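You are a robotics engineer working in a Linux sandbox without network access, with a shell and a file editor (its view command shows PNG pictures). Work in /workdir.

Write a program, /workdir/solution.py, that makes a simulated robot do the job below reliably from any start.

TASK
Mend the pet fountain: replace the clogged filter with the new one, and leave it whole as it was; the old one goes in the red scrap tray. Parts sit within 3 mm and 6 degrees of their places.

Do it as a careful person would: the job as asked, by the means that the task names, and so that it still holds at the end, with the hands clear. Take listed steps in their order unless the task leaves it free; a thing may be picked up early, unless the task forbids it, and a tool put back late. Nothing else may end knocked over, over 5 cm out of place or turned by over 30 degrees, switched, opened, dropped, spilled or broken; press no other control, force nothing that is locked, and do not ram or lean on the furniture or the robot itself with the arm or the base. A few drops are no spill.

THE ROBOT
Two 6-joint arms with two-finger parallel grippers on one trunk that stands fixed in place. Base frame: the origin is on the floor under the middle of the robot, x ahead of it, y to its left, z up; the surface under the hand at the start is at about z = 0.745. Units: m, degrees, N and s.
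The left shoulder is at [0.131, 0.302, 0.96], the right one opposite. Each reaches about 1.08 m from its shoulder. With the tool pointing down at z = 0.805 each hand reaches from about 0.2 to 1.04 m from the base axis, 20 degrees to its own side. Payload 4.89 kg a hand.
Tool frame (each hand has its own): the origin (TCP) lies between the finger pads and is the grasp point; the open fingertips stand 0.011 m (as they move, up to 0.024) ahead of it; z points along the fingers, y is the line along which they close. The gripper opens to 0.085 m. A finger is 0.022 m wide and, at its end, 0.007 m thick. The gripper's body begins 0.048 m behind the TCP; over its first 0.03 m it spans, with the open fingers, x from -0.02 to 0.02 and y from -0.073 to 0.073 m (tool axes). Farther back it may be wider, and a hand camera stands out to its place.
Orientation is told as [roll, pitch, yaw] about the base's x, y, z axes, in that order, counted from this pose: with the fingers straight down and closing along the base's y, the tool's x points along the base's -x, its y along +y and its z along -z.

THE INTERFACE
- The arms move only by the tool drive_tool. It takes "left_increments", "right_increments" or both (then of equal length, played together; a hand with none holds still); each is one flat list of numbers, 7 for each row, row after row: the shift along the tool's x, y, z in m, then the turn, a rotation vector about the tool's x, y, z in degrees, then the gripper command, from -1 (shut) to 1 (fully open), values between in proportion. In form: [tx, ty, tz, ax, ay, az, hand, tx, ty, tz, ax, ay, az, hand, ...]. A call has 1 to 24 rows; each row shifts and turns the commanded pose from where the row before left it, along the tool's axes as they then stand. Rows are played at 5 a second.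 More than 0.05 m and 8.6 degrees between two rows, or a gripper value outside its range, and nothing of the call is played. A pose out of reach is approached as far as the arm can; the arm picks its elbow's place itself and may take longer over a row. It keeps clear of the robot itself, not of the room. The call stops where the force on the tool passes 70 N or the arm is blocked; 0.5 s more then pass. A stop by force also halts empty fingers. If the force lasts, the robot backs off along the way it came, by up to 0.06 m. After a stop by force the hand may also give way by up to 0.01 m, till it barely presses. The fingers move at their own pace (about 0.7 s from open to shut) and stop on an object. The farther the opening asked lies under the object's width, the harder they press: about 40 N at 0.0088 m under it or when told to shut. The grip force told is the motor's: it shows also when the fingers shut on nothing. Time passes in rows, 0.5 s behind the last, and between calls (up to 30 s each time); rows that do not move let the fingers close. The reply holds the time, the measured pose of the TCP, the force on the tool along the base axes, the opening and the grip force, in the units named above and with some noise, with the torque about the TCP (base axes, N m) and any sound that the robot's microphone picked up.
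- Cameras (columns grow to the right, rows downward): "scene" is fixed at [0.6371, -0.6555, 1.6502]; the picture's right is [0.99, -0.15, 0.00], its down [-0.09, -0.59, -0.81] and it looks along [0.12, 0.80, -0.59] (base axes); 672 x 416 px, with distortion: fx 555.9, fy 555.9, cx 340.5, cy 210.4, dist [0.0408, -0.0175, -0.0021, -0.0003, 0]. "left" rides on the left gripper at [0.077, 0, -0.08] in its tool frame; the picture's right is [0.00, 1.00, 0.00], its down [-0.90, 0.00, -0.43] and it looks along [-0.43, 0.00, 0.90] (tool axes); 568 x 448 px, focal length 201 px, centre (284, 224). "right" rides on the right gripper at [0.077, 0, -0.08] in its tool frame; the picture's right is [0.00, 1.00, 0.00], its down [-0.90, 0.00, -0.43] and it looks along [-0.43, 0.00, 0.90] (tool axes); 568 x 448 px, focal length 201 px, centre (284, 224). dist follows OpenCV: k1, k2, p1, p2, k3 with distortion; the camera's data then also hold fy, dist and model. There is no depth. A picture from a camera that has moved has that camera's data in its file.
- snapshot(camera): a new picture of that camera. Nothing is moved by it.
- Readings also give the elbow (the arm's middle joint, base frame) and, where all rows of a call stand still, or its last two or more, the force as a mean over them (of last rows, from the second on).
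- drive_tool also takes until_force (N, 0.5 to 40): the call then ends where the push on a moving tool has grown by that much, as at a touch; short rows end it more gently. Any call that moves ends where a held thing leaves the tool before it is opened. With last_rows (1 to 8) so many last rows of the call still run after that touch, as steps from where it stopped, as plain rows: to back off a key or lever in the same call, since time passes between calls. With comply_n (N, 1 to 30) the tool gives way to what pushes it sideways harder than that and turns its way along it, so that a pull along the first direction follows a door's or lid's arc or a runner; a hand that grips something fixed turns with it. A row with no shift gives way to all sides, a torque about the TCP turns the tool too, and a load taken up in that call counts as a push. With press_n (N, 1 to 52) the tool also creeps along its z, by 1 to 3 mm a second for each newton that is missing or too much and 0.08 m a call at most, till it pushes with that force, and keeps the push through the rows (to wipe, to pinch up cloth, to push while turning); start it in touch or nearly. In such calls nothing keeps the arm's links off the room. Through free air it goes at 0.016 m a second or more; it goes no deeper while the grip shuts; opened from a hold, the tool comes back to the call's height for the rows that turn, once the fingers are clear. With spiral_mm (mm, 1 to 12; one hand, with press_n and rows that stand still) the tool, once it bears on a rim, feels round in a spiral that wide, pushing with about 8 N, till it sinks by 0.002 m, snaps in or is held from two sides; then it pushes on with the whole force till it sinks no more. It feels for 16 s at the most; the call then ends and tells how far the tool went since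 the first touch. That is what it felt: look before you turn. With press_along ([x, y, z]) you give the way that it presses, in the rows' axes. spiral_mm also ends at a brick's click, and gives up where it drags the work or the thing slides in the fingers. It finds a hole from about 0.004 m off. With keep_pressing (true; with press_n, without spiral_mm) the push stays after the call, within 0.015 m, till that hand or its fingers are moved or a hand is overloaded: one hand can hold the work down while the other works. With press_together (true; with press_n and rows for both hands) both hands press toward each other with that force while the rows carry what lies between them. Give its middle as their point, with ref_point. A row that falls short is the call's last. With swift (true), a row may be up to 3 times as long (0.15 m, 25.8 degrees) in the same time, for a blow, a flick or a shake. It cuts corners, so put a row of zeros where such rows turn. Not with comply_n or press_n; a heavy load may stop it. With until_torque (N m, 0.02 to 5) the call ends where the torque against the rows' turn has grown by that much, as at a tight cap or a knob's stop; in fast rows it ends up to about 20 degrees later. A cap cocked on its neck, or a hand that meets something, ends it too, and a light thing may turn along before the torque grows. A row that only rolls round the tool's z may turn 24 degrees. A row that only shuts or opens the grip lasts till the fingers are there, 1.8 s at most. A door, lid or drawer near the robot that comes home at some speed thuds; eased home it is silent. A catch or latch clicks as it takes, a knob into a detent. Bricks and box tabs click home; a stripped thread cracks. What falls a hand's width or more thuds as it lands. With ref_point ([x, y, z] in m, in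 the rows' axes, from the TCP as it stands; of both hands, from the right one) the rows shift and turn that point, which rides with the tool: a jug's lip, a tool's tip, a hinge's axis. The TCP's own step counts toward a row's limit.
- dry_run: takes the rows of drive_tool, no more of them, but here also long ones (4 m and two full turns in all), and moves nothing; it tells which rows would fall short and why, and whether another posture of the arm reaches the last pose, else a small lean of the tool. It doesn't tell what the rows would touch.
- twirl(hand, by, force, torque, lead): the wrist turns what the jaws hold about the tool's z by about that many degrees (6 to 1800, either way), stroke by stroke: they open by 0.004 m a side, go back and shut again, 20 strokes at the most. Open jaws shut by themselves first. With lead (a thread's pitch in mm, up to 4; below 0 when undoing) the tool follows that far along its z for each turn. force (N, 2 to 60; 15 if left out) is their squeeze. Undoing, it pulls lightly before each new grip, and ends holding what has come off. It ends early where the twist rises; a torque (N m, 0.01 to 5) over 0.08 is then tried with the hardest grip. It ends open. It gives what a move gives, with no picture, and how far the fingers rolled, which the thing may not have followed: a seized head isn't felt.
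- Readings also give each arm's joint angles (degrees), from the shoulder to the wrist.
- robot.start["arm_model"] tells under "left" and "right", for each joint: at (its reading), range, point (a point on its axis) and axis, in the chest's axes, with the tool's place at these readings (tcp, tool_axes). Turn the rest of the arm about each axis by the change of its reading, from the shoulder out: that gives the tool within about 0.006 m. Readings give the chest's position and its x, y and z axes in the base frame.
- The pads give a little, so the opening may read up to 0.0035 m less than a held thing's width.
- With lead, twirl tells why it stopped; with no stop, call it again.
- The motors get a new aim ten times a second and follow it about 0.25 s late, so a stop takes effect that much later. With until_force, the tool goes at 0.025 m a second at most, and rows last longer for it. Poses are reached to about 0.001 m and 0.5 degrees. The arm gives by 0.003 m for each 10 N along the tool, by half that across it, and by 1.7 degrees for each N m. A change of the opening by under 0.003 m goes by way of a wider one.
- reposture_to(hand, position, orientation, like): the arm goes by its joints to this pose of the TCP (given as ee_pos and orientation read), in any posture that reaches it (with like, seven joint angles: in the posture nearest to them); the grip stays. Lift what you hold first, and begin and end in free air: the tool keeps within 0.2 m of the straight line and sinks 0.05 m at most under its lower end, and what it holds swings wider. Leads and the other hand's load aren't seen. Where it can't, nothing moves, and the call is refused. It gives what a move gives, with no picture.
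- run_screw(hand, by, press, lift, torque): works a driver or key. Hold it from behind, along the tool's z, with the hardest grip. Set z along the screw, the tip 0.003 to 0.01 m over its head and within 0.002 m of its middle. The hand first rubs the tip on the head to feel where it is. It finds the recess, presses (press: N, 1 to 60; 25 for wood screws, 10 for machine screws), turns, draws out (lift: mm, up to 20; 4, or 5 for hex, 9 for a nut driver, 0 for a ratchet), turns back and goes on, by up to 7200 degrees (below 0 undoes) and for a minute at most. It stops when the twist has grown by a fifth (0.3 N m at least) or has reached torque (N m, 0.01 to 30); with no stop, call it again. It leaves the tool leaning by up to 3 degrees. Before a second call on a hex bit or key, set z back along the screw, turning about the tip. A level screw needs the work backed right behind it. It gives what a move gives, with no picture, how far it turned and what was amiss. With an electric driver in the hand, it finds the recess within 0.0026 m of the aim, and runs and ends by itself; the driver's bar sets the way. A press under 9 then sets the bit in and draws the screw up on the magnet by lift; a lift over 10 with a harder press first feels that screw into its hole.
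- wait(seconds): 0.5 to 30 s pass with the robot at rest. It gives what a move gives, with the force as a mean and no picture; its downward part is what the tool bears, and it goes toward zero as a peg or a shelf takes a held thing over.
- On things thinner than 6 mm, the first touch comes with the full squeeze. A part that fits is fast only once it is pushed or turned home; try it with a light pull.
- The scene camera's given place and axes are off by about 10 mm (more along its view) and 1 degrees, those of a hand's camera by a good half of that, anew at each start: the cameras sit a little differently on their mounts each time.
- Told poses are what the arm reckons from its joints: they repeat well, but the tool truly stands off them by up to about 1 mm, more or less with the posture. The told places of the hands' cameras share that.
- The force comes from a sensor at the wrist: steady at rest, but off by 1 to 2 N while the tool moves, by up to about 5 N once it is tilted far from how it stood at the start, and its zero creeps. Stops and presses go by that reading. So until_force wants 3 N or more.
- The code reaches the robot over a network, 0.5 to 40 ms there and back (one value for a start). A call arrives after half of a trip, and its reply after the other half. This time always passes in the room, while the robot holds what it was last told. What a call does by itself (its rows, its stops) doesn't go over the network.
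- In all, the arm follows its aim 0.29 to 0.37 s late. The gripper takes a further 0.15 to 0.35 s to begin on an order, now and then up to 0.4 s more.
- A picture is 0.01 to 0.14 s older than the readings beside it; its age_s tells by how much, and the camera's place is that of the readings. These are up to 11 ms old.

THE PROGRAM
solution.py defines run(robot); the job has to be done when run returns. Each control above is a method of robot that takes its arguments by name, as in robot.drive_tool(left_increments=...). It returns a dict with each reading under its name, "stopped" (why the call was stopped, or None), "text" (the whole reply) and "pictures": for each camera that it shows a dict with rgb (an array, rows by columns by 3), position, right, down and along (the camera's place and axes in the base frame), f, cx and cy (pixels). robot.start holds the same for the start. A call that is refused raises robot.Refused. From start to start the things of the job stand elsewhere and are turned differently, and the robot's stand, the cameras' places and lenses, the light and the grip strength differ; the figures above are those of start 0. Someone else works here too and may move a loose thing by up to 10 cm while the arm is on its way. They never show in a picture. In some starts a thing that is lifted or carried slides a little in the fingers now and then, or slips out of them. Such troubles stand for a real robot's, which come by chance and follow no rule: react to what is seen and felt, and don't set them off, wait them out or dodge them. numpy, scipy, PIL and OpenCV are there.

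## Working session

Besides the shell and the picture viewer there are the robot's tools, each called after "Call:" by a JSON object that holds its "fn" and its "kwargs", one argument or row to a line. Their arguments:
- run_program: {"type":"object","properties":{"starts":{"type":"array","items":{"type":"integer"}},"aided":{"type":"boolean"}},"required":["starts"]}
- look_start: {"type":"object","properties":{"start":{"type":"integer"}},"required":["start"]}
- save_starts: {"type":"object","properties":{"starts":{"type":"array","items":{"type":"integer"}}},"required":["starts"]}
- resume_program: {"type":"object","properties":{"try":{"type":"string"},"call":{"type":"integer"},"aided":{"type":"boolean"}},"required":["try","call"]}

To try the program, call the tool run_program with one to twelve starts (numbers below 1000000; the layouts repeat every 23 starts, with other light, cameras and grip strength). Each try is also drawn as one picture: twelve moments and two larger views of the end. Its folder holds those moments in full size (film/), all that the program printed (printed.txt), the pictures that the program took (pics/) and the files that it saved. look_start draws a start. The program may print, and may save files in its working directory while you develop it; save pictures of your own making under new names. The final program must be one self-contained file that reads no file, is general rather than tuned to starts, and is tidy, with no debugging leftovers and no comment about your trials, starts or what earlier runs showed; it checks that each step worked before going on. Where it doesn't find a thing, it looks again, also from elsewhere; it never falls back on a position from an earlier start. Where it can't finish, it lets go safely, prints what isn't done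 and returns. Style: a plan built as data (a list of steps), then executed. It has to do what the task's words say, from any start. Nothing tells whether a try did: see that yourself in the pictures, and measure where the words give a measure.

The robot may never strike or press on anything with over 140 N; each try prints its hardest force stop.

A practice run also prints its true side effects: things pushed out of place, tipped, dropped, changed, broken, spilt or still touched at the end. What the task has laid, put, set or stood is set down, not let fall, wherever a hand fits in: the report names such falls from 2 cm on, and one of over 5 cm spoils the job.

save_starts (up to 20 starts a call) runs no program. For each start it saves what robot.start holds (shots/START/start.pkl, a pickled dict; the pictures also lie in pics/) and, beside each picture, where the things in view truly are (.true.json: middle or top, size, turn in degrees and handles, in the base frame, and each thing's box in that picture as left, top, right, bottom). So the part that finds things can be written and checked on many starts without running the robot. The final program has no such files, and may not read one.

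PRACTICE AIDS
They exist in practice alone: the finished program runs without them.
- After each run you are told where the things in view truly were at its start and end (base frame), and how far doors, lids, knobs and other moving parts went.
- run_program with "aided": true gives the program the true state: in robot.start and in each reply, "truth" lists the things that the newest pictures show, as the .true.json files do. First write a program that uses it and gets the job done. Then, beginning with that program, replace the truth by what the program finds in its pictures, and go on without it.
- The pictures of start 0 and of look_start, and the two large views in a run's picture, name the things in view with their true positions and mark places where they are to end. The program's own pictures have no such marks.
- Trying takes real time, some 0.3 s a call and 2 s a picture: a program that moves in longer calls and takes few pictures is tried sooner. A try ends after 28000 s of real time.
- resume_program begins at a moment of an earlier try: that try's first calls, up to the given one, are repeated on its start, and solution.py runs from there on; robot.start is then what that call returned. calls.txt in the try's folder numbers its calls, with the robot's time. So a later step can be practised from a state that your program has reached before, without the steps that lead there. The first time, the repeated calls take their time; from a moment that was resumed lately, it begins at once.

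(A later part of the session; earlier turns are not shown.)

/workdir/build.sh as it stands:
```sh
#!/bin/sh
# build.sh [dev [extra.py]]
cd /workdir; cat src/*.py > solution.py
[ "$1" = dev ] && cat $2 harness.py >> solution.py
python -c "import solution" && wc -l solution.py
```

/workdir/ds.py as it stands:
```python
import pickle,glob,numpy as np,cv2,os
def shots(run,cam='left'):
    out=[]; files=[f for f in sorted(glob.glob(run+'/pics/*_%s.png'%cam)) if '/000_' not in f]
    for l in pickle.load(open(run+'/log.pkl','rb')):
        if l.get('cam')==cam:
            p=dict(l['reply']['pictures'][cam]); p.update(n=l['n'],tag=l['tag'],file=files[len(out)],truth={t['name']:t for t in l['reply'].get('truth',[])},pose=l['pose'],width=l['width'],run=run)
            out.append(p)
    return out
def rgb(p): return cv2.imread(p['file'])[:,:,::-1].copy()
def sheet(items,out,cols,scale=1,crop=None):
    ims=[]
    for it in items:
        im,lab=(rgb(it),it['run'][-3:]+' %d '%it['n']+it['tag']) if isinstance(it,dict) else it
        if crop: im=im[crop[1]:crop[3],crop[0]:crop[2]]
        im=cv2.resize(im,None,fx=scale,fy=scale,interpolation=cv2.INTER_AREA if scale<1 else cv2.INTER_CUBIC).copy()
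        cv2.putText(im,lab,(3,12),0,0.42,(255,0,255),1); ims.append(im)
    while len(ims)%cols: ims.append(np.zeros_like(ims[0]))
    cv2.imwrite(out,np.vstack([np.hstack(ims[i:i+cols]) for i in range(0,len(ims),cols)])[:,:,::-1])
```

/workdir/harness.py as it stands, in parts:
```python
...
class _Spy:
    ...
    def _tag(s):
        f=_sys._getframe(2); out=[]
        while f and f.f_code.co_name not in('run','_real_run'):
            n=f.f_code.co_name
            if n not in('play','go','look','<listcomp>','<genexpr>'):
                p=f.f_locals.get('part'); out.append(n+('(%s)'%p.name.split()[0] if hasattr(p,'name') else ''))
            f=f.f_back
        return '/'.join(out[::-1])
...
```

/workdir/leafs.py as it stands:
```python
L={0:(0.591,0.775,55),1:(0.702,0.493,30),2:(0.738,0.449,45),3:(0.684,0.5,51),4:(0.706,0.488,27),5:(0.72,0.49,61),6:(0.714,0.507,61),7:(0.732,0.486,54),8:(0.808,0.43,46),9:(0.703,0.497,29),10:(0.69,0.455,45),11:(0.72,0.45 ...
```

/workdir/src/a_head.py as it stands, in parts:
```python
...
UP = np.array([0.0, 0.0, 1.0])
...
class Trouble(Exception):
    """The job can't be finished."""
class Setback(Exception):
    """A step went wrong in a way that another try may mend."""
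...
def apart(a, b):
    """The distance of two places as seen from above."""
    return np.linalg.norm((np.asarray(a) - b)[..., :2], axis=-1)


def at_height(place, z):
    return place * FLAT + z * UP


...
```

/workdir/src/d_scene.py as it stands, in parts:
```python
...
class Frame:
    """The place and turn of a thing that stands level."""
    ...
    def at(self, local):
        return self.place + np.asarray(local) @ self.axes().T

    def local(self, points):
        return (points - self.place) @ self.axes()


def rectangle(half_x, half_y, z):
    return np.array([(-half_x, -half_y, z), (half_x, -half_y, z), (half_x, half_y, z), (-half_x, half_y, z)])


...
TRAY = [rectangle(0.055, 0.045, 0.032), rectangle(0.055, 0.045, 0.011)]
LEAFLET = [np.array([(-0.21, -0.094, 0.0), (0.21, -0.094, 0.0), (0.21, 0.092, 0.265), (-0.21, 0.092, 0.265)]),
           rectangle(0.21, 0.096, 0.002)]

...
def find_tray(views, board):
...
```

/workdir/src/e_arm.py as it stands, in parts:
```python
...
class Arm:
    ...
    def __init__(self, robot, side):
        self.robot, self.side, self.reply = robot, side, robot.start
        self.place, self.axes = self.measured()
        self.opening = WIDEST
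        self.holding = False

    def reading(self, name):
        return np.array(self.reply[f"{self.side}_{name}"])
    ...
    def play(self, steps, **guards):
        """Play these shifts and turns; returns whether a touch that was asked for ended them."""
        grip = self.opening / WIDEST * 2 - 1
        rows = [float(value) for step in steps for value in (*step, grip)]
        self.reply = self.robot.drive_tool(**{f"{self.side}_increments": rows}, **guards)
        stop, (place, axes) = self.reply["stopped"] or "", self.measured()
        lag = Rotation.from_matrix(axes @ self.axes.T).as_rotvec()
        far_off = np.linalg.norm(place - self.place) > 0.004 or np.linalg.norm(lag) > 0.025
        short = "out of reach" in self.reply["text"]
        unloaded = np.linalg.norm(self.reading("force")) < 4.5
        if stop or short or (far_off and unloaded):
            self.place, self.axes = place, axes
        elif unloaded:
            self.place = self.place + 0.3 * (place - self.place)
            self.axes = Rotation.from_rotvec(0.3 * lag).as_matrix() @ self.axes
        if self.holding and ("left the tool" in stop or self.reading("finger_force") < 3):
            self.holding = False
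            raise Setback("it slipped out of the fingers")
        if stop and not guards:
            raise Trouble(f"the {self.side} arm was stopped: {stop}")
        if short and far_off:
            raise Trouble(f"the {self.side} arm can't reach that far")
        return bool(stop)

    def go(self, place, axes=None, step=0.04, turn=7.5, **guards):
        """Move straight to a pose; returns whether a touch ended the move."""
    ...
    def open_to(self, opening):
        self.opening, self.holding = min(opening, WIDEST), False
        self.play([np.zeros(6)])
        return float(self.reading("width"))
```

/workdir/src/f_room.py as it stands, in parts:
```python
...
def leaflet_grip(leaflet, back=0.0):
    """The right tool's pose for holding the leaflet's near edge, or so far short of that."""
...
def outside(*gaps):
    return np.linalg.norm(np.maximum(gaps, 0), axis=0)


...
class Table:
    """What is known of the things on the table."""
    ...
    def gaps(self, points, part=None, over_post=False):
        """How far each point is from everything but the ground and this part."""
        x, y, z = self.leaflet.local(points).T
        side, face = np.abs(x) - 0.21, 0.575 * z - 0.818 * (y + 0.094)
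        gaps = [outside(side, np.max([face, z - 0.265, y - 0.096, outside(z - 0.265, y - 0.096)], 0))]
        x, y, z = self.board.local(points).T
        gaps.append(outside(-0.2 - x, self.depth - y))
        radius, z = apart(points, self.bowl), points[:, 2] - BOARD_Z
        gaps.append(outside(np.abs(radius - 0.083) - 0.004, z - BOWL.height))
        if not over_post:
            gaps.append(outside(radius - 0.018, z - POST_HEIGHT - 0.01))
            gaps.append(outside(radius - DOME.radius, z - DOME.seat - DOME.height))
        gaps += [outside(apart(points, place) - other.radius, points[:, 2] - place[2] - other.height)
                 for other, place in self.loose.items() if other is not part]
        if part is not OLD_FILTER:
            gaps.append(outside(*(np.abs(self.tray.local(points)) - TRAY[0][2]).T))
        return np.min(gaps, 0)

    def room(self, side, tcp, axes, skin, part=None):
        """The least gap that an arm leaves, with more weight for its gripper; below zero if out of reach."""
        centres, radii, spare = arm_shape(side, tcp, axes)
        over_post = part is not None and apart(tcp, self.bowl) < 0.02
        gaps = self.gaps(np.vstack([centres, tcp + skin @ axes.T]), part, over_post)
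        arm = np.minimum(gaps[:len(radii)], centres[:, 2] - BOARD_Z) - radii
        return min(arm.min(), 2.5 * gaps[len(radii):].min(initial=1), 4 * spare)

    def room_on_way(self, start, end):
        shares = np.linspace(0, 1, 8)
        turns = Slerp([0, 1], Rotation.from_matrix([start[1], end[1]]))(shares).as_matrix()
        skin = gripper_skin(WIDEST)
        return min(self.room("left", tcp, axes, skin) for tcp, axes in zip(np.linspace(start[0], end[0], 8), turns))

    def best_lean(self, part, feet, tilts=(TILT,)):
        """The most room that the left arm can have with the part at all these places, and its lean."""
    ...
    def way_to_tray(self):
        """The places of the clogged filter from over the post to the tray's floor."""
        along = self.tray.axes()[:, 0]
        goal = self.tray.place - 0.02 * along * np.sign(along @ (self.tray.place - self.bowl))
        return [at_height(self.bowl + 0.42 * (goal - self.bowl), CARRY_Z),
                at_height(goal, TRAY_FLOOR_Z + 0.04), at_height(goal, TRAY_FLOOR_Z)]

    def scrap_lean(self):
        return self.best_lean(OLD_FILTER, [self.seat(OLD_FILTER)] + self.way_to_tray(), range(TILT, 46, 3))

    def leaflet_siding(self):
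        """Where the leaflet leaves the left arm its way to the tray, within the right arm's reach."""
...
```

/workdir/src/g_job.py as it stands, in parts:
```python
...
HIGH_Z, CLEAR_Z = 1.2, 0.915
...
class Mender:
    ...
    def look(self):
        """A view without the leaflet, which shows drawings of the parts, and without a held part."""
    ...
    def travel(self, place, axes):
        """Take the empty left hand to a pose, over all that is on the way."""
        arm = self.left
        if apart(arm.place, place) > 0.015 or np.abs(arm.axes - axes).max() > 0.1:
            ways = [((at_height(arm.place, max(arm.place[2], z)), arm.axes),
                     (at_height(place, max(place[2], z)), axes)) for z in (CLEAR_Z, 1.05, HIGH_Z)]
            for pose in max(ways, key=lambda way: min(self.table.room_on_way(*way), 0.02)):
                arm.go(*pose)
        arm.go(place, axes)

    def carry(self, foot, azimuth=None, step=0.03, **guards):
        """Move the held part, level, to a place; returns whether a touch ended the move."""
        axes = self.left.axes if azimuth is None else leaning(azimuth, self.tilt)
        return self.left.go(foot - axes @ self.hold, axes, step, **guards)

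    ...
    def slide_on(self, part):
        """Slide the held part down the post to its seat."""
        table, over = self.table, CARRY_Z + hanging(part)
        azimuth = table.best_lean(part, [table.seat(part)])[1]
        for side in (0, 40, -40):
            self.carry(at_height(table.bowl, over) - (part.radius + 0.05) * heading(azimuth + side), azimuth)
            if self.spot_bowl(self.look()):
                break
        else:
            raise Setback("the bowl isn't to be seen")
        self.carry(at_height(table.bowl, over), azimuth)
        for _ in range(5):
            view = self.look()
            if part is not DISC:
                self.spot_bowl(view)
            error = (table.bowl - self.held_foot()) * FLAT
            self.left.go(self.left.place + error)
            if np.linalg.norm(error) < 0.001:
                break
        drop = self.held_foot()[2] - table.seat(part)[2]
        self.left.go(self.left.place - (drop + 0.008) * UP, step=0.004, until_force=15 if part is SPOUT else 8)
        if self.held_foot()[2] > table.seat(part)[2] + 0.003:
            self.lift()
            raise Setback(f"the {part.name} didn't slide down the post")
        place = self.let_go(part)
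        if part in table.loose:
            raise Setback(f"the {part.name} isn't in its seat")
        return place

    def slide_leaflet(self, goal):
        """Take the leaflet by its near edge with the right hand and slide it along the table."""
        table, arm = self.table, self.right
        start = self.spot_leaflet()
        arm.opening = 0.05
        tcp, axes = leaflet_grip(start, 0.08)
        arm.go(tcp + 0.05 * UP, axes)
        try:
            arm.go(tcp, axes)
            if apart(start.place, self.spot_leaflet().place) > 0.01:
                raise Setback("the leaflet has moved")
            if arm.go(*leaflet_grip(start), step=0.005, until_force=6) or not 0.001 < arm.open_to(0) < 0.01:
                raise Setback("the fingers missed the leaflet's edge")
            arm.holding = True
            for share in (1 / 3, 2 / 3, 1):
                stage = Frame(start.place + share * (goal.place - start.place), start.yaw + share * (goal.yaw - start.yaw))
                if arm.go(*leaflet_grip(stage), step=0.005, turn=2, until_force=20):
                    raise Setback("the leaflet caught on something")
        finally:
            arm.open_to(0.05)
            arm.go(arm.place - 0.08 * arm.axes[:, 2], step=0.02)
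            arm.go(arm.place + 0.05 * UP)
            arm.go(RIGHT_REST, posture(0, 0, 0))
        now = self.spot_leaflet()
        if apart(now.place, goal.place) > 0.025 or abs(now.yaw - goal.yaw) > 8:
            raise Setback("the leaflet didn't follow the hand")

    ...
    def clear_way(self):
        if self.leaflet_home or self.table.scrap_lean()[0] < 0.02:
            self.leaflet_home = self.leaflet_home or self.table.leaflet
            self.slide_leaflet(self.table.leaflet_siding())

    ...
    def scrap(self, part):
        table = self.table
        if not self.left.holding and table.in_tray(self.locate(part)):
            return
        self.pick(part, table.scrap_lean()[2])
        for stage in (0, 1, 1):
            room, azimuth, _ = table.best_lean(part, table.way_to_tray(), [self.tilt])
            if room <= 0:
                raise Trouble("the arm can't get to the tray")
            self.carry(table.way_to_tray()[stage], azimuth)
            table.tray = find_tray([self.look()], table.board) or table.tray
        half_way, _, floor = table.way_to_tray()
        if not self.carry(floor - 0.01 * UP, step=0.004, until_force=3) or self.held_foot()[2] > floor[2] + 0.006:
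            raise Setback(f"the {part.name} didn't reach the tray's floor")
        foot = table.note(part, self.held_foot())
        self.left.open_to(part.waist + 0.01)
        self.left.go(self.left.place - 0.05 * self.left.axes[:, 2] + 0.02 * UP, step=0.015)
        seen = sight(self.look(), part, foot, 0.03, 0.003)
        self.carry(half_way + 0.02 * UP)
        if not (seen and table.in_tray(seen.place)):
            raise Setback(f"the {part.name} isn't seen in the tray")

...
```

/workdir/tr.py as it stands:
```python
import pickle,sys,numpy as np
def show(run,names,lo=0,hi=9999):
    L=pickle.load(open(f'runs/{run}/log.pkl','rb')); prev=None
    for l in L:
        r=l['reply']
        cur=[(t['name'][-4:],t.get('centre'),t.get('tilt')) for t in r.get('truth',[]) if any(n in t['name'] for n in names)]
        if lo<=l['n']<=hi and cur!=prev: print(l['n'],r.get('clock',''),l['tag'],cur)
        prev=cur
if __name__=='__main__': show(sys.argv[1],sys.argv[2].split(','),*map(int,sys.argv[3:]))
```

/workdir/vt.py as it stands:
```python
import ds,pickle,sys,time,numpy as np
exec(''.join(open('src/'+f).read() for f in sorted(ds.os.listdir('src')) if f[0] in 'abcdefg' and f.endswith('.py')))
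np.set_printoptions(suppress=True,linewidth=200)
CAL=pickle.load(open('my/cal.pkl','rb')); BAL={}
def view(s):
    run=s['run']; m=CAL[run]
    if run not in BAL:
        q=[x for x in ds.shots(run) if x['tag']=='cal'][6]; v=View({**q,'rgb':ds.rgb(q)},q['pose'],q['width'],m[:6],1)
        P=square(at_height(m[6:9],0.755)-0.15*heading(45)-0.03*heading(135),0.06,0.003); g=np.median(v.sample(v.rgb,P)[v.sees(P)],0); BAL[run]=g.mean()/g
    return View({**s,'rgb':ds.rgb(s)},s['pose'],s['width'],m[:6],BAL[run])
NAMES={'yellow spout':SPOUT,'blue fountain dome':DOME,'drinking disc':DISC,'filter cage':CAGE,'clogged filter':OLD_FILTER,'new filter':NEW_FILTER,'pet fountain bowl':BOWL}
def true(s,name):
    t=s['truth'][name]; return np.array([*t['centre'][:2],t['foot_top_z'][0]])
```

View /workdir/my/a.png

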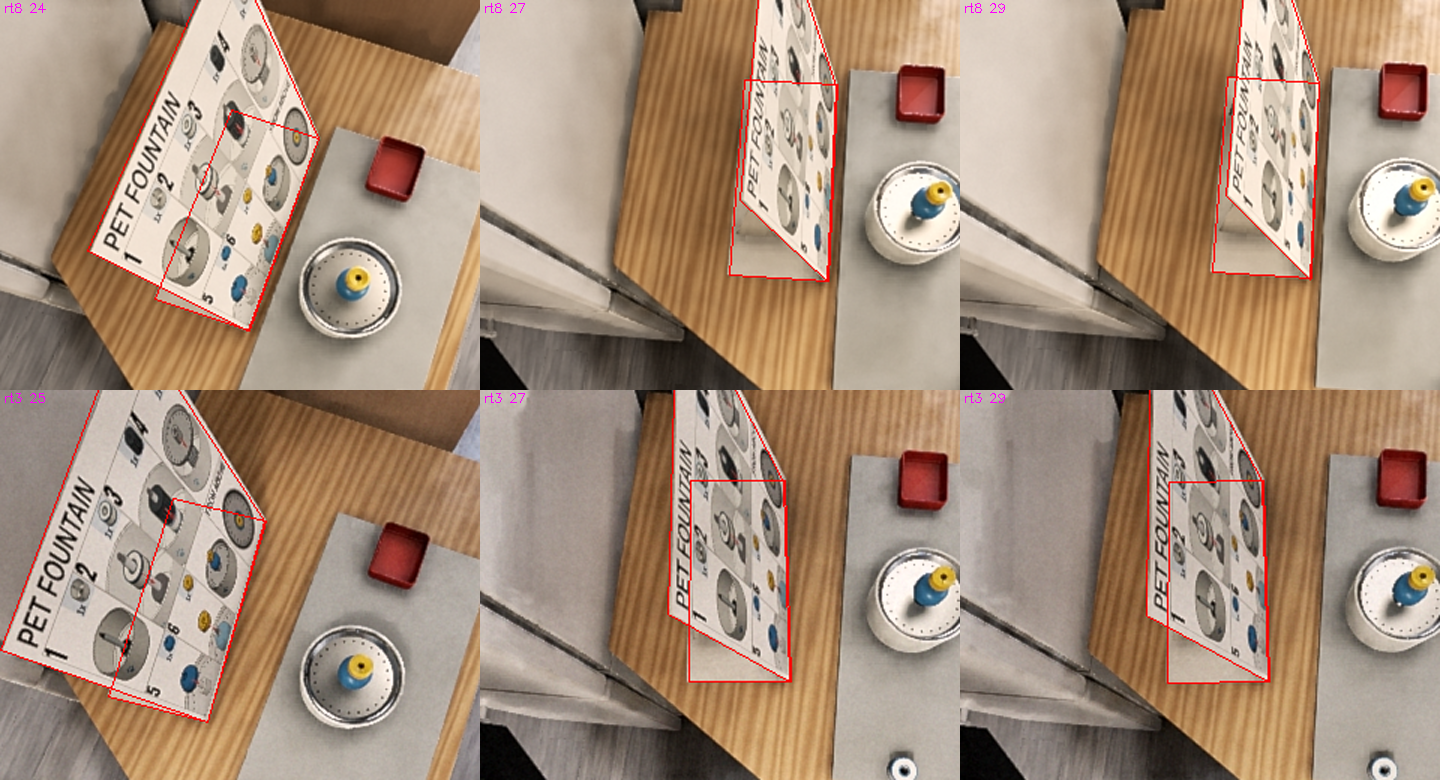

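```bash
cd /workdir && python - <<'E'
import re
p='src/d_scene.py'; s=open(p).read()
s=s.replace("""LEAFLET = [np.array([(-0.21, -0.094, 0.0), (0.21, -0.094, 0.0), (0.21, 0.092, 0.265), (-0.21, 0.092, 0.265)]),
           rectangle(0.21, 0.096, 0.002)]""","""LEAFLET = [np.array([(-0.21, -0.095, 0.0), (0.21, -0.095, 0.0), (0.21, 0.058, 0.265), (-0.21, 0.058, 0.265)]),
           rectangle(0.21, 0.096, 0.002)]""")
open(p,'w').write(s)
p='src/f_room.py'; s=open(p).read()
s=s.replace("""        side, face = np.abs(x) - 0.21, 0.575 * z - 0.818 * (y + 0.094)
        gaps = [outside(side, np.max([face, z - 0.265, y - 0.096, outside(z - 0.265, y - 0.096)], 0))]""","""        face = 0.5 * z - 0.866 * (y + 0.097)
        gaps = [outside(np.abs(x) - 0.21, np.maximum(face, outside(z - 0.265, y - 0.096)))]""")
open(p,'w').write(s)
E
cat vt3.py; python vt3.py
```

```text
from vt import *
from leafs import L
FC={0:(0.742,0.446),8:(0.919,0.198),14:(0.919,0.198),19:(0.849,0.339)}
def table(i):
    c=np.array([*FC.get(i,(0.884,0.2335)),0.755]); f=Frame(at_height(c,0.745),45)
    return Table(Frame(f.at([0,-0.035,0]),45),0.596,Frame(np.array([*L[i][:2],0.745]),L[i][2]),c,Frame(f.at([0.27,-0.015,0]),45))
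if __name__=='__main__':
  for i in L:
    T=table(i); t0=time.time(); home=T.leaflet
    print(i,'home',np.round(T.scrap_lean(),3),round(T.arm_room('right',*leaflet_grip(home)),3),round(T.arm_room('right',*leaflet_grip(home,0.08)),3))
    if i in (19,3,8):
      for U in (0.05,0.1,0.125,0.15,0.175):
        for V in (0.466,0.45):
            T.leaflet=Frame(T.board.at([U,V,0]),45)
            print('   ',U,V,np.round(T.scrap_lean(),3),round(T.arm_room('right',*leaflet_grip(T.leaflet)),3),round(T.arm_room('right',*leaflet_grip(T.leaflet,0.08)),3))Traceback (most recent call last):
  File "/workdir/vt3.py", line 10, in <module>
    print(i,'home',np.round(T.scrap_lean(),3),round(T.arm_room('right',*leaflet_grip(home)),3),round(T.arm_room('right',*leaflet_grip(home,0.08)),3))
                                                    ^^^^^^^^^^
AttributeError: 'Table' object has no attribute 'arm_room'
```

```bash
cd /workdir && cat > vt3.py <<'E'
from vt import *
from leafs import L
FC={0:(0.742,0.446),8:(0.919,0.198),14:(0.919,0.198),19:(0.849,0.339)}
def table(i):
    c=np.array([*FC.get(i,(0.884,0.2335)),0.755]); f=Frame(at_height(c,0.745),45)
    return Table(Frame(f.at([0,-0.035,0]),45),0.596,Frame(np.array([*L[i][:2],0.745]),L[i][2]),c,Frame(f.at([0.27,-0.015,0]),45))
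if __name__=='__main__':
  E=np.empty((0,3))
  for i in L:
    T=table(i); t0=time.time(); home=T.leaflet
    a=('home',np.round(T.scrap_lean(),3),round(T.room('right',*leaflet_grip(home),E),3),round(T.room('right',*leaflet_grip(home,0.08),E),3))
    T.leaflet=T.leaflet_siding()
    print(i,*a,'siding',T.board.local(T.leaflet.place).round(3),np.round(T.scrap_lean(),3),round(T.room('right',*leaflet_grip(T.leaflet),E),3),'%.1f'%(time.time()-t0))
E
python vt3.py
```

```text
0 home [ 0.033 31.183 30.   ] -0.187 0.051 siding [0.05  0.461 0.   ] [ 0.033 31.183 30.   ] -0.238 1.9
1 home [-0.015 25.247 42.   ] 0.043 0.102 siding [0.15  0.461 0.   ] [ 0.034 22.247 30.   ] 0.043 1.8
2 home [-0.045 22.247 30.   ] 0.043 0.089 siding [0.15  0.461 0.   ] [ 0.034 22.247 30.   ] 0.043 1.8
3 home [-0.031 16.247 36.   ] 0.043 0.088 siding [0.15  0.461 0.   ] [ 0.034 22.247 30.   ] 0.043 1.9
4 home [-0.014 25.247 42.   ] 0.043 0.102 siding [0.15  0.461 0.   ] [ 0.034 22.247 30.   ] 0.043 1.8
5 home [-0.045 22.247 30.   ] 0.043 0.086 siding [0.15  0.461 0.   ] [ 0.034 22.247 30.   ] 0.043 1.8
6 home [-0.044 16.247 33.   ] 0.043 0.086 siding [0.15  0.461 0.   ] [ 0.034 22.247 30.   ] 0.043 1.8
7 home [-0.045 22.247 30.   ] 0.043 0.087 siding [0.15  0.461 0.   ] [ 0.034 22.247 30.   ] 0.043 1.8
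8 home [-0.045 17.51  33.   ] 0.043 0.087 siding [0.17  0.461 0.   ] [ 0.017 20.51  42.   ] 0.043 1.9
9 home [-0.013 22.247 42.   ] 0.043 0.102 siding [0.15  0.461 0.   ] [ 0.034 22.247 30.   ] 0.043 1.9
10 home [-0.042 25.247 36.   ] 0.043 0.09 siding [0.15  0.461 0.   ] [ 0.034 22.247 30.   ] 0.043 1.9
11 home [-0.045 22.247 30.   ] 0.043 0.09 siding [0.15  0.461 0.   ] [ 0.034 22.247 30.   ] 0.043 1.9
12 home [-0.013 37.247 45.   ] 0.043 0.097 siding [0.15  0.461 0.   ] [ 0.034 22.247 30.   ] 0.043 1.9
13 home [-0.005 37.247 45.   ] 0.043 0.099 siding [0.15  0.461 0.   ] [ 0.034 22.247 30.   ] 0.043 1.9
14 home [-0.045 17.51  33.   ] 0.043 0.088 siding [0.17  0.461 0.   ] [ 0.017 20.51  42.   ] 0.043 1.9
15 home [-0.039 22.247 33.   ] 0.043 0.092 siding [0.15  0.461 0.   ] [ 0.034 22.247 30.   ] 0.043 1.8
17 home [-0.04  22.247 33.   ] 0.043 0.087 siding [0.15  0.461 0.   ] [ 0.034 22.247 30.   ] 0.043 1.9
18 home [-0.044 16.247 33.   ] 0.043 0.088 siding [0.15  0.461 0.   ] [ 0.034 22.247 30.   ] 0.043 1.8
19 home [ 0.017 38.138 36.   ] 0.043 0.102 siding [0.05  0.461 0.   ] [ 0.037 29.138 30.   ] 0.043 1.9
20 home [-0.044 16.247 33.   ] 0.043 0.092 siding [0.15  0.461 0.   ] [ 0.034 22.247 30.   ] 0.043 1.8
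22 home [-0.035 19.247 33.   ] 0.043 0.087 siding [0.15  0.461 0.   ] [ 0.034 22.247 30.   ] 0.043 1.8
```

```bash
cd /workdir && python - <<'E'
p='src/e_arm.py'; s=open(p).read()
s=s.replace("""        if short and far_off:
            raise""","""        if short and far_off and np.any(steps):
            raise""")
open(p,'w').write(s)
p='src/g_job.py'; s=open(p).read()
s=s.replace("""        if apart(arm.place, place) > 0.015 or np.abs(arm.axes - axes).max() > 0.1:
            ways = [((at_height(arm.place, max(arm.place[2], z)), arm.axes),
                     (at_height(place, max(place[2], z)), axes)) for z in (CLEAR_Z, 1.05, HIGH_Z)]
            for pose in max(ways, key=lambda way: min(self.table.room_on_way(*way), 0.02)):
                arm.go(*pose)
        arm.go(place, axes)
""","""        way = []
        if apart(arm.place, place) > 0.015 or np.abs(arm.axes - axes).max() > 0.1:
            ways = [[(at_height(arm.place, max(arm.place[2], z)), arm.axes),
                     (at_height(place, max(place[2], z)), axes)] for z in (CLEAR_Z, 1.05, HIGH_Z)]
            way = max(ways, key=lambda way: min(self.table.room_on_way(*way), 0.02))
        for pose in way + [(place, axes)]:
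            if np.linalg.norm(pose[0] - arm.place) > 0.003 or np.abs(pose[1] - arm.axes).max() > 0.02:
                arm.go(*pose)
""")
s=s.replace("""        for stage in (0, 1, 1):
            room, azimuth, _ = table.best_lean(part, table.way_to_tray(), [self.tilt])
            if room <= 0:
                raise Trouble("the arm can't get to the tray")
            self.carry(table.way_to_tray()[stage], azimuth)
            table.tray = find_tray([self.look()], table.board) or table.tray
        half_way, _, floor = table.way_to_tray()
""","""        self.carry(table.way_to_tray()[0], table.best_lean(part, table.way_to_tray()[:1], [self.tilt])[1])
        table.tray = find_tray([self.look()], table.board) or table.tray
        half_way, over, floor = table.way_to_tray()
        room, azimuth, _ = table.best_lean(part, [half_way, over, floor], [self.tilt])
        if room <= 0:
            raise Trouble("the arm can't get to the tray")
        self.carry(over, azimuth)
        tray = find_tray([self.look()], table.board)
        if not tray or apart(tray.place, table.tray.place) > 0.016:
            raise Setback("the tray has moved")
""")
s=s.replace("""            arm.holding = True
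            for share""","""            arm.holding, self.leaflet_home = True, self.leaflet_home or start
            for share""")
s=s.replace("""            self.leaflet_home = self.leaflet_home or self.table.leaflet
""","")
open(p,'w').write(s)
E
./build.sh dev
```

```text
1325 solution.py
```

Call:
{"fn": "run_program", "kwargs": {
  "starts": [8,3],
  "aided": true
}}

```text
start 8: the program ran to its end; ended at 211 s after 154 calls; force stops 0; side effects: none; picture: runs/020_start8/film.png
truly, at the start (base frame, m): new filter middle [0.789, -0.128, 0.764], turned 132.0 degrees; drinking disc middle [0.919, 0.198, 0.815], turned 45.0 degrees; blue fountain dome middle [0.919, 0.198, 0.837], turned 45.0 degrees; yellow spout middle [0.919, 0.198, 0.86], turned 45.0 degrees; pet scrap top [1.121, 0.379, 0.759], turned 45.0 degrees
truly, at the end (base frame, m): filter cage middle [0.788, 0.082, 0.782], turned -31.0 degrees; new filter middle [0.919, 0.198, 0.791], turned 154.0 degrees; drinking disc middle [0.56, 0.3, 0.756], turned 70.0 degrees; blue fountain dome middle [0.702, 0.217, 0.756], turned 42.0 degrees; yellow spout middle [0.779, 0.281, 0.754], turned 83.0 degrees; clogged filter middle [1.099, 0.365, 0.768], turned 38.0 degrees; pet scrap top [1.118, 0.38, 0.759], turned 44.0 degrees; pet fountain bowl middle [0.919, 0.198, 0.807], turned 45.0 degrees; grey pet board middle [0.944, 0.174, 0.75], turned 45.0 degrees
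il_force': 6} 
      sight cage [0.769 0.041 0.755] 0.015 -> (array([0.7693, 0.0412, 0.7536]), 0.9, 0.0)
151 206.4 l carry_out/fit_cage/fit(cage)/pick(cage)/open_to [0.7667, 0.0407, 0.7908] F [0.1, 0.2, 0.5] w 0.0539 42.0  
152 208.7 l carry_out/fit_cage/fit(cage)/pick(cage)/lift/carry [0.7668, 0.0417, 0.9053] F [0.3, -0.3, -0.5] w 0.0428 0.0  
Again: fit the cage, as it slipped out of the fingers.
153 209.4 l carry_out/fit_cage/locate(disc)/travel [0.767, 0.0417, 0.905] F [0.2, -0.1, -0.3] w 0.048 0.1  stopped in row 1 (left hand): the held thing left the tool; the comman
Stopped, as the left arm was stopped: stopped in row 1 (left hand): the held thing left the tool; the commanded pose is now the measured one. Not done: fit the cage; fit the disc; fit the dome; push the spout home; put the leaflet back.
154 211.0 l withdraw [0.767, 0.0418, 0.9152] F [0.2, -0.2, -1.0] w 0.0453 0.1

start 3: the program ran to its end; ended at 279 s after 202 calls; force stops 0; side effects: none; picture: runs/020_start3/film.png
truly, at the start (base frame, m): new filter middle [0.667, 0.024, 0.764], turned -165.0 degrees; drinking disc middle [0.884, 0.234, 0.815], turned 45.0 degrees; blue fountain dome middle [0.884, 0.234, 0.837], turned 45.0 degrees; yellow spout middle [0.884, 0.234, 0.86], turned 45.0 degrees; pet scrap top [1.085, 0.414, 0.759], turned 45.0 degrees
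truly, at the end (base frame, m): drinking disc middle [0.883, 0.234, 0.815], turned 45.0 degrees; blue fountain dome middle [0.884, 0.234, 0.837], turned 45.0 degrees; yellow spout middle [0.883, 0.234, 0.86], turned 45.0 degrees; clogged filter middle [1.069, 0.399, 0.768], turned 50.0 degrees; pet scrap top [1.085, 0.414, 0.759], turned 45.0 degrees
: 20} 
196 268.4 r carry_out/put_leaflet_back/slide_leaflet [0.5701, 0.3764, 0.8609] F [0.7, 0.2, 3.7] w 0.0027 34.4 {'until_force': 20} 
197 271.3 r carry_out/put_leaflet_back/slide_leaflet [0.5768, 0.3244, 0.8611] F [1.5, 0.7, 4.0] w 0.0027 34.4 {'until_force': 20} 
198 273.0 r carry_out/put_leaflet_back/slide_leaflet/open_to [0.5766, 0.323, 0.86] F [1.8, -1.6, 0.9] w 0.0505 0.0  
199 274.5 r carry_out/put_leaflet_back/slide_leaflet [0.5176, 0.2857, 0.8982] F [1.4, -1.5, 0.8] w 0.0505 0.0  
200 275.5 r carry_out/put_leaflet_back/slide_leaflet [0.5167, 0.286, 0.9476] F [1.7, -1.5, 1.1] w 0.0505 0.0  
201 279.2 r carry_out/put_leaflet_back/slide_leaflet [0.4481, -0.2987, 1.0494] F [0.7, -0.5, -0.1] w 0.0505 0.0  
      find_leaflet -> Frame(place=array([0.6825, 0.498 , 0.745 ]), yaw=50.23889927084848)
The fountain is whole, with the new filter; the clogged one lies in the scrap tray.
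```

```bash
cd /workdir; sed -i 's/carry_out\///' runs/020_*/printed.txt; cut -c1-200 runs/020_start8/printed.txt | grep -v "sight bowl" | sed -n '/scrap(clogged)\/pick(clogged)\/lift/,$p' | head -75; python tr.py 020_start8 cage,disc 125
```

```text
 97 134.8 l scrap(clogged)/pick(clogged)/lift/carry [0.9142, 0.1944, 0.8964] F [0.4, 0.0, -1.5] w 0.0453 42.0  
 98 136.3 l scrap(clogged)/carry [0.9892, 0.2633, 0.8962] F [0.3, 0.2, -1.1] w 0.0453 41.8  
      sight clogged filter [0.995 0.266 0.87 ] 0.015 -> (array([0.9962, 0.266 , 0.8701]), 1.0, 0.0)
      find_tray -> Frame(place=array([1.1173, 0.3765, 0.745 ]), yaw=44.66168951025509)
100 138.4 l scrap(clogged)/carry [1.096, 0.361, 0.8248] F [0.0, 0.1, -1.6] w 0.045 39.5  
      sight clogged filter [1.103 0.363 0.799] 0.015 -> (array([1.1033, 0.3626, 0.7995]), 1.0, 0.0)
      find_tray -> Frame(place=array([1.1281, 0.3845, 0.745 ]), yaw=48.0895680626113)
102 141.6 l scrap(clogged)/carry [1.0951, 0.3607, 0.7844] F [0.0, -0.2, 0.0] w 0.045 39.9 {'until_force': 3} stopped in row 13 (left hand): the force on the tool changed by as muc
103 142.8 l scrap(clogged)/open_to [1.0951, 0.3607, 0.7843] F [0.0, 0.1, -1.1] w 0.0564 0.0  
104 144.5 l scrap(clogged) [1.0651, 0.3507, 0.8432] F [0.2, -0.2, -1.2] w 0.0564 0.1  
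      sight clogged filter [1.102 0.362 0.759] 0.03 -> (array([1.0993, 0.3648, 0.76  ]), 1.0, 0.0)
106 146.2 l scrap(clogged)/carry [0.9902, 0.2648, 0.9155] F [0.6, 0.1, -0.9] w 0.0564 0.1  
107 149.3 l fit(new)/pick(new)/locate(new)/travel [0.788, -0.1294, 0.9157] F [-0.3, -0.8, -0.3] w 0.0688 0.1  
108 150.2 l fit(new)/pick(new)/locate(new)/travel [0.7877, -0.1291, 0.8923] F [0.4, -0.4, -0.8] w 0.0688 0.1  
      sight new filter [ 0.791 -0.129  0.755] 0.02 -> (array([ 0.7899, -0.1295,  0.7543]), 1.0, 0.0)
110 151.3 l fit(new)/pick(new) [0.7863, -0.1292, 0.8273] F [-0.3, -0.2, 0.2] w 0.0688 0.0  
      sight new filter [ 0.79  -0.13   0.755] 0.015 -> (array([ 0.7897, -0.1291,  0.754 ]), 1.0, 0.0)
112 154.0 l fit(new)/pick(new) [0.7855, -0.1292, 0.7814] F [0.2, 0.5, -0.4] w 0.0688 0.0 {'until_force': 6} 
      sight new filter [ 0.79  -0.129  0.755] 0.015 -> (array([ 0.7896, -0.1292,  0.7539]), 1.0, 0.0)
114 156.3 l fit(new)/pick(new)/open_to [0.7859, -0.1294, 0.7818] F [0.6, -0.1, 0.0] w 0.044 41.9  
115 158.6 l fit(new)/pick(new)/lift/carry [0.786, -0.1295, 0.8968] F [-0.3, -0.6, -1.0] w 0.044 41.3  
116 161.5 l fit(new)/slide_on(new)/carry [0.8477, 0.1698, 0.8955] F [0.3, -0.7, -0.8] w 0.044 41.6  
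      sight new filter [0.852 0.171 0.869] 0.015 -> (array([0.8523, 0.1707, 0.8679]), 1.0, 0.0)
118 162.8 l fit(new)/slide_on(new)/carry [0.9157, 0.1967, 0.8974] F [0.2, 0.0, -1.9] w 0.044 41.9  
      sight new filter [0.92  0.198 0.87 ] 0.015 -> (array([0.92  , 0.1975, 0.8695]), 1.0, 0.0)
120 163.8 l fit(new)/slide_on(new) [0.9157, 0.1968, 0.8972] F [0.1, 0.0, -0.7] w 0.044 42.2  
121 169.2 l fit(new)/slide_on(new) [0.9159, 0.1967, 0.8089] F [-0.8, -0.2, 4.5] w 0.044 42.1 {'until_force': 8} 
122 170.1 l fit(new)/slide_on(new) [0.9159, 0.1967, 0.8089] F [-1.8, 0.3, 11.5] w 0.044 41.8 {'until_force': 8} 
123 171.8 l fit(new)/slide_on(new)/let_go(new)/open_to [0.9158, 0.1968, 0.8089] F [0.1, -0.1, -0.8] w 0.066 0.1  
124 173.3 l fit(new)/slide_on(new)/let_go(new) [0.9156, 0.1967, 0.8818] F [0.1, 0.6, -0.7] w 0.066 0.0  
      sight new filter [0.92  0.198 0.781] 0.02 -> (array([0.9198, 0.1977, 0.7812]), 1.0, 0.0)
126 174.2 l fit_cage/locate(disc)/travel [0.9155, 0.1971, 0.9146] F [0.2, 0.4, -0.5] w 0.066 0.2  
127 176.1 l fit_cage/locate(disc)/travel [0.765, 0.0392, 0.9312] F [0.9, -0.2, -0.5] w 0.066 0.0  
      sight disc [0.769 0.04  0.789] 0.02 -> (array([0.7691, 0.0394, 0.7884]), np.float64(1.0), 0.2)
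      sight disc [0.769 0.039 0.789] 0.02 -> (array([0.7693, 0.0397, 0.7881]), np.float64(1.0), 0.2)
130 177.3 l fit_cage/pick(disc) [0.7651, 0.0392, 0.8663] F [-0.4, 0.1, -0.1] w 0.0539 0.1  
      sight disc [0.769 0.04  0.789] 0.015 -> (array([0.7694, 0.04  , 0.7883]), np.float64(1.0), 0.1)
132 179.8 l fit_cage/pick(disc) [0.7643, 0.0394, 0.8212] F [-0.4, 0.0, 0.0] w 0.0539 0.2 {'until_force': 6} 
      sight disc [0.769 0.04  0.789] 0.015 -> (array([0.7697, 0.0399, 0.788 ]), np.float64(1.0), 0.1)
134 182.0 l fit_cage/pick(disc)/open_to [0.7643, 0.0394, 0.8211] F [0.1, 0.1, -0.8] w 0.0316 42.3  
135 184.3 l fit_cage/pick(disc)/lift/carry [0.7652, 0.0397, 0.936] F [1.0, -0.1, -1.9] w 0.0316 41.5  
136 187.3 l fit_cage/lower(disc)/carry [0.558, 0.296, 0.9359] F [0.9, -0.2, -2.4] w 0.0316 42.1  
      sight disc [0.562 0.3   0.904] 0.015 -> (array([0.5623, 0.299 , 0.9022]), np.float64(1.0), 0.2)
138 189.2 l fit_cage/lower(disc)/carry [0.5567, 0.2967, 0.8242] F [0.6, 0.5, -1.9] w 0.0316 42.3  
139 192.6 l fit_cage/lower(disc)/carry [0.5573, 0.2968, 0.7774] F [0.0, 1.0, -1.1] w 0.0316 41.9 {'until_force': 3} stopped in row 14 (left hand): the force on the tool changed by as muc
140 193.8 l fit_cage/let_go(disc)/open_to [0.5572, 0.2968, 0.7774] F [0.0, 0.9, -1.3] w 0.0521 0.2  
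141 195.3 l fit_cage/let_go(disc) [0.5571, 0.2968, 0.8576] F [0.2, 0.2, -0.9] w 0.0521 0.0  
      sight disc [0.562 0.3   0.745] 0.02 -> (array([0.5614, 0.2997, 0.7445]), np.float64(1.0), 0.2)
143 197.1 l fit_cage/fit(cage)/pick(cage)/locate(cage)/travel [0.5568, 0.2967, 0.9148] F [0.5, 0.2, -1.3] w 0.076 0.1  
144 199.6 l fit_cage/fit(cage)/pick(cage)/locate(cage)/travel [0.7669, 0.0395, 0.916] F [0.4, -0.1, -0.5] w 0.076 0.0  
145 200.4 l fit_cage/fit(cage)/pick(cage)/locate(cage)/travel [0.767, 0.0394, 0.9016] F [0.3, 0.0, -0.7] w 0.076 0.0  
      sight cage [0.77  0.04  0.755] 0.02 -> (array([0.7697, 0.0415, 0.7549]), 0.87, 0.0)
147 201.6 l fit_cage/fit(cage)/pick(cage) [0.7666, 0.0413, 0.836] F [0.0, -0.4, -0.6] w 0.076 0.1  
      sight cage [0.77  0.042 0.755] 0.015 -> (array([0.7695, 0.0414, 0.7537]), 0.9, 0.0)
149 204.3 l fit_cage/fit(cage)/pick(cage) [0.7667, 0.0406, 0.7905] F [0.0, -0.1, -0.4] w 0.076 0.0 {'until_force': 6} 
      sight cage [0.769 0.041 0.755] 0.015 -> (array([0.7693, 0.0412, 0.7536]), 0.9, 0.0)
151 206.4 l fit_cage/fit(cage)/pick(cage)/open_to [0.7667, 0.0407, 0.7908] F [0.1, 0.2, 0.5] w 0.0539 42.0  
152 208.7 l fit_cage/fit(cage)/pick(cage)/lift/carry [0.7668, 0.0417, 0.9053] F [0.3, -0.3, -0.5] w 0.0428 0.0  
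Again: fit the cage, as it slipped out of the fingers.
153 209.4 l fit_cage/locate(disc)/travel [0.767, 0.0417, 0.905] F [0.2, -0.1, -0.3] w 0.048 0.1  stopped in row 1 (left hand): the held thing left the tool; the comman
Stopped, as the left arm was stopped: stopped in row 1 (left hand): the held thing left the tool; the commanded pose is now the measured one. Not done: fit the cage; fit the disc; fit the dome; push t
154 211.0 l withdraw [0.767, 0.0418, 0.9152] F [0.2, -0.2, -1.0] w 0.0453 0.1  


                                                                                                                                                                                                        
134 182.0 carry_out/fit_cage/pick(disc)/open_to [('disc', [0.769, 0.04, 0.8], 0)]
135 184.3 carry_out/fit_cage/pick(disc)/lift/carry [('disc', [0.77, 0.04, 0.914], 0)]
136 187.3 carry_out/fit_cage/lower(disc)/carry [('disc', [0.561, 0.299, 0.914], 0)]
137  carry_out/fit_cage/lower(disc)/snapshot [('cage', [0.769, 0.042, 0.772], 0), ('disc', [0.561, 0.299, 0.914], 0)]
138 189.2 carry_out/fit_cage/lower(disc)/carry [('cage', [0.769, 0.042, 0.772], 0), ('disc', [0.56, 0.3, 0.803], 0)]
139 192.6 carry_out/fit_cage/lower(disc)/carry [('cage', [0.769, 0.042, 0.772], 0), ('disc', [0.56, 0.3, 0.756], 0)]
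142  carry_out/fit_cage/let_go(disc)/snapshot [('disc', [0.56, 0.3, 0.756], 0)]
146  carry_out/fit_cage/fit(cage)/pick(cage)/locate(cage)/snapshot [('cage', [0.769, 0.042, 0.772], 0), ('disc', [0.56, 0.3, 0.756], 0)]
151 206.4 carry_out/fit_cage/fit(cage)/pick(cage)/open_to [('cage', [0.769, 0.041, 0.772], 1), ('disc', [0.56, 0.3, 0.756], 0)]
152 208.7 carry_out/fit_cage/fit(cage)/pick(cage)/lift/carry [('cage', [0.788, 0.082, 0.782], 91), ('disc', [0.56, 0.3, 0.756], 0)]
153 209.4 carry_out/fit_cage/locate(disc)/travel [('cage', [0.788, 0.082, 0.782], 90), ('disc', [0.56, 0.3, 0.756], 0)]
```

```bash
cd /workdir && grep -n "Again\|heard\|leant\|reach" runs/020_start3/printed.txt | cut -c1-220; grep " r " runs/020_start3/printed.txt | cut -c1-150; grep find_leaflet runs/020_start3/printed.txt; grep -h "slide_on" runs/020_start3/printed.txt | cut -c1-190
```

```text
49: 48  73.5 l take_off(spout)/pick(spout)/lift/carry [0.8802, 0.2334, 0.898] F [0.4, -1.0, 0.2] w 0.0355 38.0   !heard: pop
199:184 243.8 l fit(spout)/slide_on(spout) [0.8797, 0.2328, 0.8794] F [-2.6, -0.5, 12.0] w 0.0355 38.4 {'until_force': 15}  !heard: snap
  1   1.9 r survey/first_look [0.45, -0.3006, 1.0501] F [0.0, 0.0, 0.0] w 0.0853 0.0  
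 26  35.5 r clear_way/slide_leaflet [0.5165, 0.2862, 0.9468] F [1.0, -1.6, 1.3] w 0.0505 0.1  
 27  36.5 r clear_way/slide_leaflet [0.5172, 0.286, 0.8976] F [1.0, -1.1, 1.3] w 0.0505 0.1  
 29  40.7 r clear_way/slide_leaflet [0.577, 0.3237, 0.8597] F [1.2, -1.4, 2.1] w 0.0505 0.0 {'until_force': 6} 
 30  42.4 r clear_way/slide_leaflet/open_to [0.5772, 0.3236, 0.8602] F [1.9, -1.4, 4.1] w 0.0027 34.2  
 31  45.3 r clear_way/slide_leaflet [0.5707, 0.3754, 0.8603] F [1.6, -3.5, 5.0] w 0.0027 34.6 {'until_force': 20} 
 32  48.2 r clear_way/slide_leaflet [0.5656, 0.4264, 0.8604] F [1.2, -3.5, 4.3] w 0.0027 34.3 {'until_force': 20} 
 33  51.0 r clear_way/slide_leaflet [0.5598, 0.4787, 0.8605] F [0.9, -3.6, 5.7] w 0.0027 34.5 {'until_force': 20} 
 34  53.5 r clear_way/slide_leaflet/open_to [0.5602, 0.4788, 0.8606] F [0.9, -1.4, 1.5] w 0.0495 0.1  
 35  55.0 r clear_way/slide_leaflet [0.4978, 0.4464, 0.8974] F [1.6, -1.0, 1.5] w 0.0495 0.0  
 36  56.1 r clear_way/slide_leaflet [0.4979, 0.4466, 0.9468] F [1.4, -1.7, 1.5] w 0.0495 0.0  
 37  60.6 r clear_way/slide_leaflet [0.4503, -0.2995, 1.0505] F [0.0, 0.1, -0.2] w 0.0495 0.0  
190 255.2 r put_leaflet_back/slide_leaflet [0.4939, 0.4492, 0.9473] F [1.4, -1.6, 1.3] w 0.0495 0.0  
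191 256.2 r put_leaflet_back/slide_leaflet [0.4938, 0.4494, 0.8972] F [1.1, -2.0, 1.7] w 0.0495 0.1  
193 260.4 r put_leaflet_back/slide_leaflet [0.5574, 0.4817, 0.8598] F [0.6, -2.2, 1.5] w 0.0495 0.1 {'until_force': 6} 
194 262.7 r put_leaflet_back/slide_leaflet/open_to [0.5576, 0.4814, 0.8608] F [1.9, -2.9, 3.6] w 0.0027 34.5  
195 265.6 r put_leaflet_back/slide_leaflet [0.5625, 0.4295, 0.8611] F [1.2, 1.1, 4.8] w 0.0027 34.6 {'until_force': 20} 
196 268.4 r put_leaflet_back/slide_leaflet [0.5701, 0.3764, 0.8609] F [0.7, 0.2, 3.7] w 0.0027 34.4 {'until_force': 20} 
197 271.3 r put_leaflet_back/slide_leaflet [0.5768, 0.3244, 0.8611] F [1.5, 0.7, 4.0] w 0.0027 34.4 {'until_force': 20} 
198 273.0 r put_leaflet_back/slide_leaflet/open_to [0.5766, 0.323, 0.86] F [1.8, -1.6, 0.9] w 0.0505 0.0  
199 274.5 r put_leaflet_back/slide_leaflet [0.5176, 0.2857, 0.8982] F [1.4, -1.5, 0.8] w 0.0505 0.0  
200 275.5 r put_leaflet_back/slide_leaflet [0.5167, 0.286, 0.9476] F [1.7, -1.5, 1.1] w 0.0505 0.0  
201 279.2 r put_leaflet_back/slide_leaflet [0.4481, -0.2987, 1.0494] F [0.7, -0.5, -0.1] w 0.0505 0.0  
      find_leaflet -> Frame(place=array([0.6798, 0.5039, 0.745 ]), yaw=49.90047198950856)
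      find_leaflet -> Frame(place=array([0.6836, 0.498 , 0.745 ]), yaw=49.99756212242905)
      find_leaflet -> Frame(place=array([0.685, 0.499, 0.745]), yaw=50.228620688915186)
      find_leaflet -> Frame(place=array([0.6852, 0.4993, 0.745 ]), yaw=50.23899796038392)
      find_leaflet -> Frame(place=array([0.6809, 0.645 , 0.745 ]), yaw=45.02639766199134)
      find_leaflet -> Frame(place=array([0.6805, 0.6457, 0.745 ]), yaw=44.865645582627714)
      find_leaflet -> Frame(place=array([0.6817, 0.645 , 0.745 ]), yaw=44.88466866878553)
      find_leaflet -> Frame(place=array([0.6825, 0.498 , 0.745 ]), yaw=50.23889927084848)
118 159.9 l fit(new)/slide_on(new)/carry [0.8131, 0.2054, 0.8975] F [0.4, -1.0, -0.3] w 0.044 37.6  
120 161.2 l fit(new)/slide_on(new)/carry [0.8808, 0.233, 0.899] F [-0.2, -0.5, 0.1] w 0.044 37.5  
122 166.8 l fit(new)/slide_on(new) [0.8805, 0.2333, 0.8102] F [-1.5, -0.4, 5.6] w 0.044 38.3 {'until_force': 8} 
123 167.7 l fit(new)/slide_on(new) [0.8805, 0.2333, 0.8102] F [-2.5, 0.0, 13.1] w 0.044 37.9 {'until_force': 8} 
124 169.4 l fit(new)/slide_on(new)/let_go(new)/open_to [0.8804, 0.2333, 0.8102] F [-0.6, -0.7, 1.1] w 0.066 0.0  
125 170.8 l fit(new)/slide_on(new)/let_go(new) [0.8803, 0.2337, 0.8833] F [-0.3, -0.5, 0.3] w 0.066 0.0  
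142 193.9 l fit_cage/slide_on(disc)/carry [0.7617, 0.1834, 0.9355] F [-0.5, -0.7, -0.6] w 0.0315 38.5  
144 195.7 l fit_cage/slide_on(disc)/carry [0.8794, 0.2325, 0.9357] F [0.0, -0.1, -0.7] w 0.0315 38.3  
146 196.6 l fit_cage/slide_on(disc) [0.8803, 0.2325, 0.9359] F [-0.5, -0.6, 0.1] w 0.0315 38.1  
147 202.1 l fit_cage/slide_on(disc) [0.8794, 0.2328, 0.8418] F [2.6, -1.0, 0.8] w 0.0315 38.4 {'until_force': 8} 
148 203.5 l fit_cage/slide_on(disc) [0.8795, 0.2323, 0.8361] F [0.6, -0.7, 1.6] w 0.0315 37.7 {'until_force': 8} stopped in row 3 (left hand): the force on the tool changed by as much
149 205.0 l fit_cage/slide_on(disc)/let_go(disc)/open_to [0.8795, 0.2323, 0.8362] F [-0.2, -0.4, 0.7] w 0.052 0.1  
150 206.4 l fit_cage/slide_on(disc)/let_go(disc) [0.8796, 0.2323, 0.9156] F [-0.2, -0.3, -0.4] w 0.052 0.1  
161 218.9 l fit(dome)/slide_on(dome)/carry [0.8096, 0.2045, 0.8948] F [0.1, -0.7, 0.3] w 0.0535 37.8  
163 220.2 l fit(dome)/slide_on(dome)/carry [0.8805, 0.2335, 0.8945] F [-0.3, -0.5, 0.2] w 0.0535 38.4  
165 221.2 l fit(dome)/slide_on(dome) [0.8815, 0.2337, 0.8944] F [0.2, -0.9, 0.6] w 0.0535 38.0  
166 224.5 l fit(dome)/slide_on(dome) [0.8813, 0.2335, 0.8509] F [-0.4, 0.2, 1.9] w 0.0535 38.2 {'until_force': 8} stopped in row 13 (left hand): the force on the tool changed by as muc
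167 225.9 l fit(dome)/slide_on(dome)/let_go(dome)/open_to [0.8813, 0.2335, 0.8509] F [-0.4, 0.5, 1.3] w 0.0745 0.1  
168 227.4 l fit(dome)/slide_on(dome)/let_go(dome) [0.8814, 0.2336, 0.9303] F [-0.2, -0.8, 0.5] w 0.0745 0.0  
179 239.4 l fit(spout)/slide_on(spout)/carry [0.8168, 0.208, 0.8968] F [-0.1, -1.1, 0.0] w 0.0355 38.4  
181 240.8 l fit(spout)/slide_on(spout)/carry [0.8801, 0.2336, 0.8975] F [-0.7, -0.5, 0.4] w 0.0355 38.7  
183 241.7 l fit(spout)/slide_on(spout) [0.88, 0.2338, 0.8974] F [-0.6, -0.2, 0.8] w 0.0355 38.0  
184 243.8 l fit(spout)/slide_on(spout) [0.8797, 0.2328, 0.8794] F [-2.6, -0.5, 12.0] w 0.0355 38.4 {'until_force': 15}  !heard: snap
185 245.5 l fit(spout)/slide_on(spout)/let_go(spout)/open_to [0.8796, 0.2328, 0.8794] F [0.1, -0.1, 0.6] w 0.0565 0.1  
186 246.9 l fit(spout)/slide_on(spout)/let_go(spout) [0.8808, 0.2327, 0.9524] F [-0.2, -0.4, 1.1] w 0.0565 0.1  
```

```bash
cd /workdir && python - <<'E'
p='src/e_arm.py'; s=open(p).read()
s=s.replace("""            self.holding = False
            raise Setback("it slipped out of the fingers")
        if stop and not guards:""","""            self.open_to(self.opening + 0.03)
            raise Setback("it slipped out of the fingers")
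        if stop and not guards and np.any(steps):""")
open(p,'w').write(s)
p='src/g_job.py'; s=open(p).read()
s=s.replace("(drop + 0.008) * UP, step=0.004,","(drop + 0.008) * UP, step=0.005,")
open(p,'w').write(s)
p='harness.py'; s=open(p).read()
s=s.replace("not in('play','go','look',","not in('carry_out','play','go','look',")
open(p,'w').write(s)
E
./build.sh dev; ls runs/020_start8/film
```

```text
1325 solution.py
00_0s.png
01_20s.png
02_34s.png
03_52s.png
04_71s.png
05_83s.png
06_102s.png
07_115s.png
08_136s.png
09_163s.png
10_182s.png
11_211s.png
```

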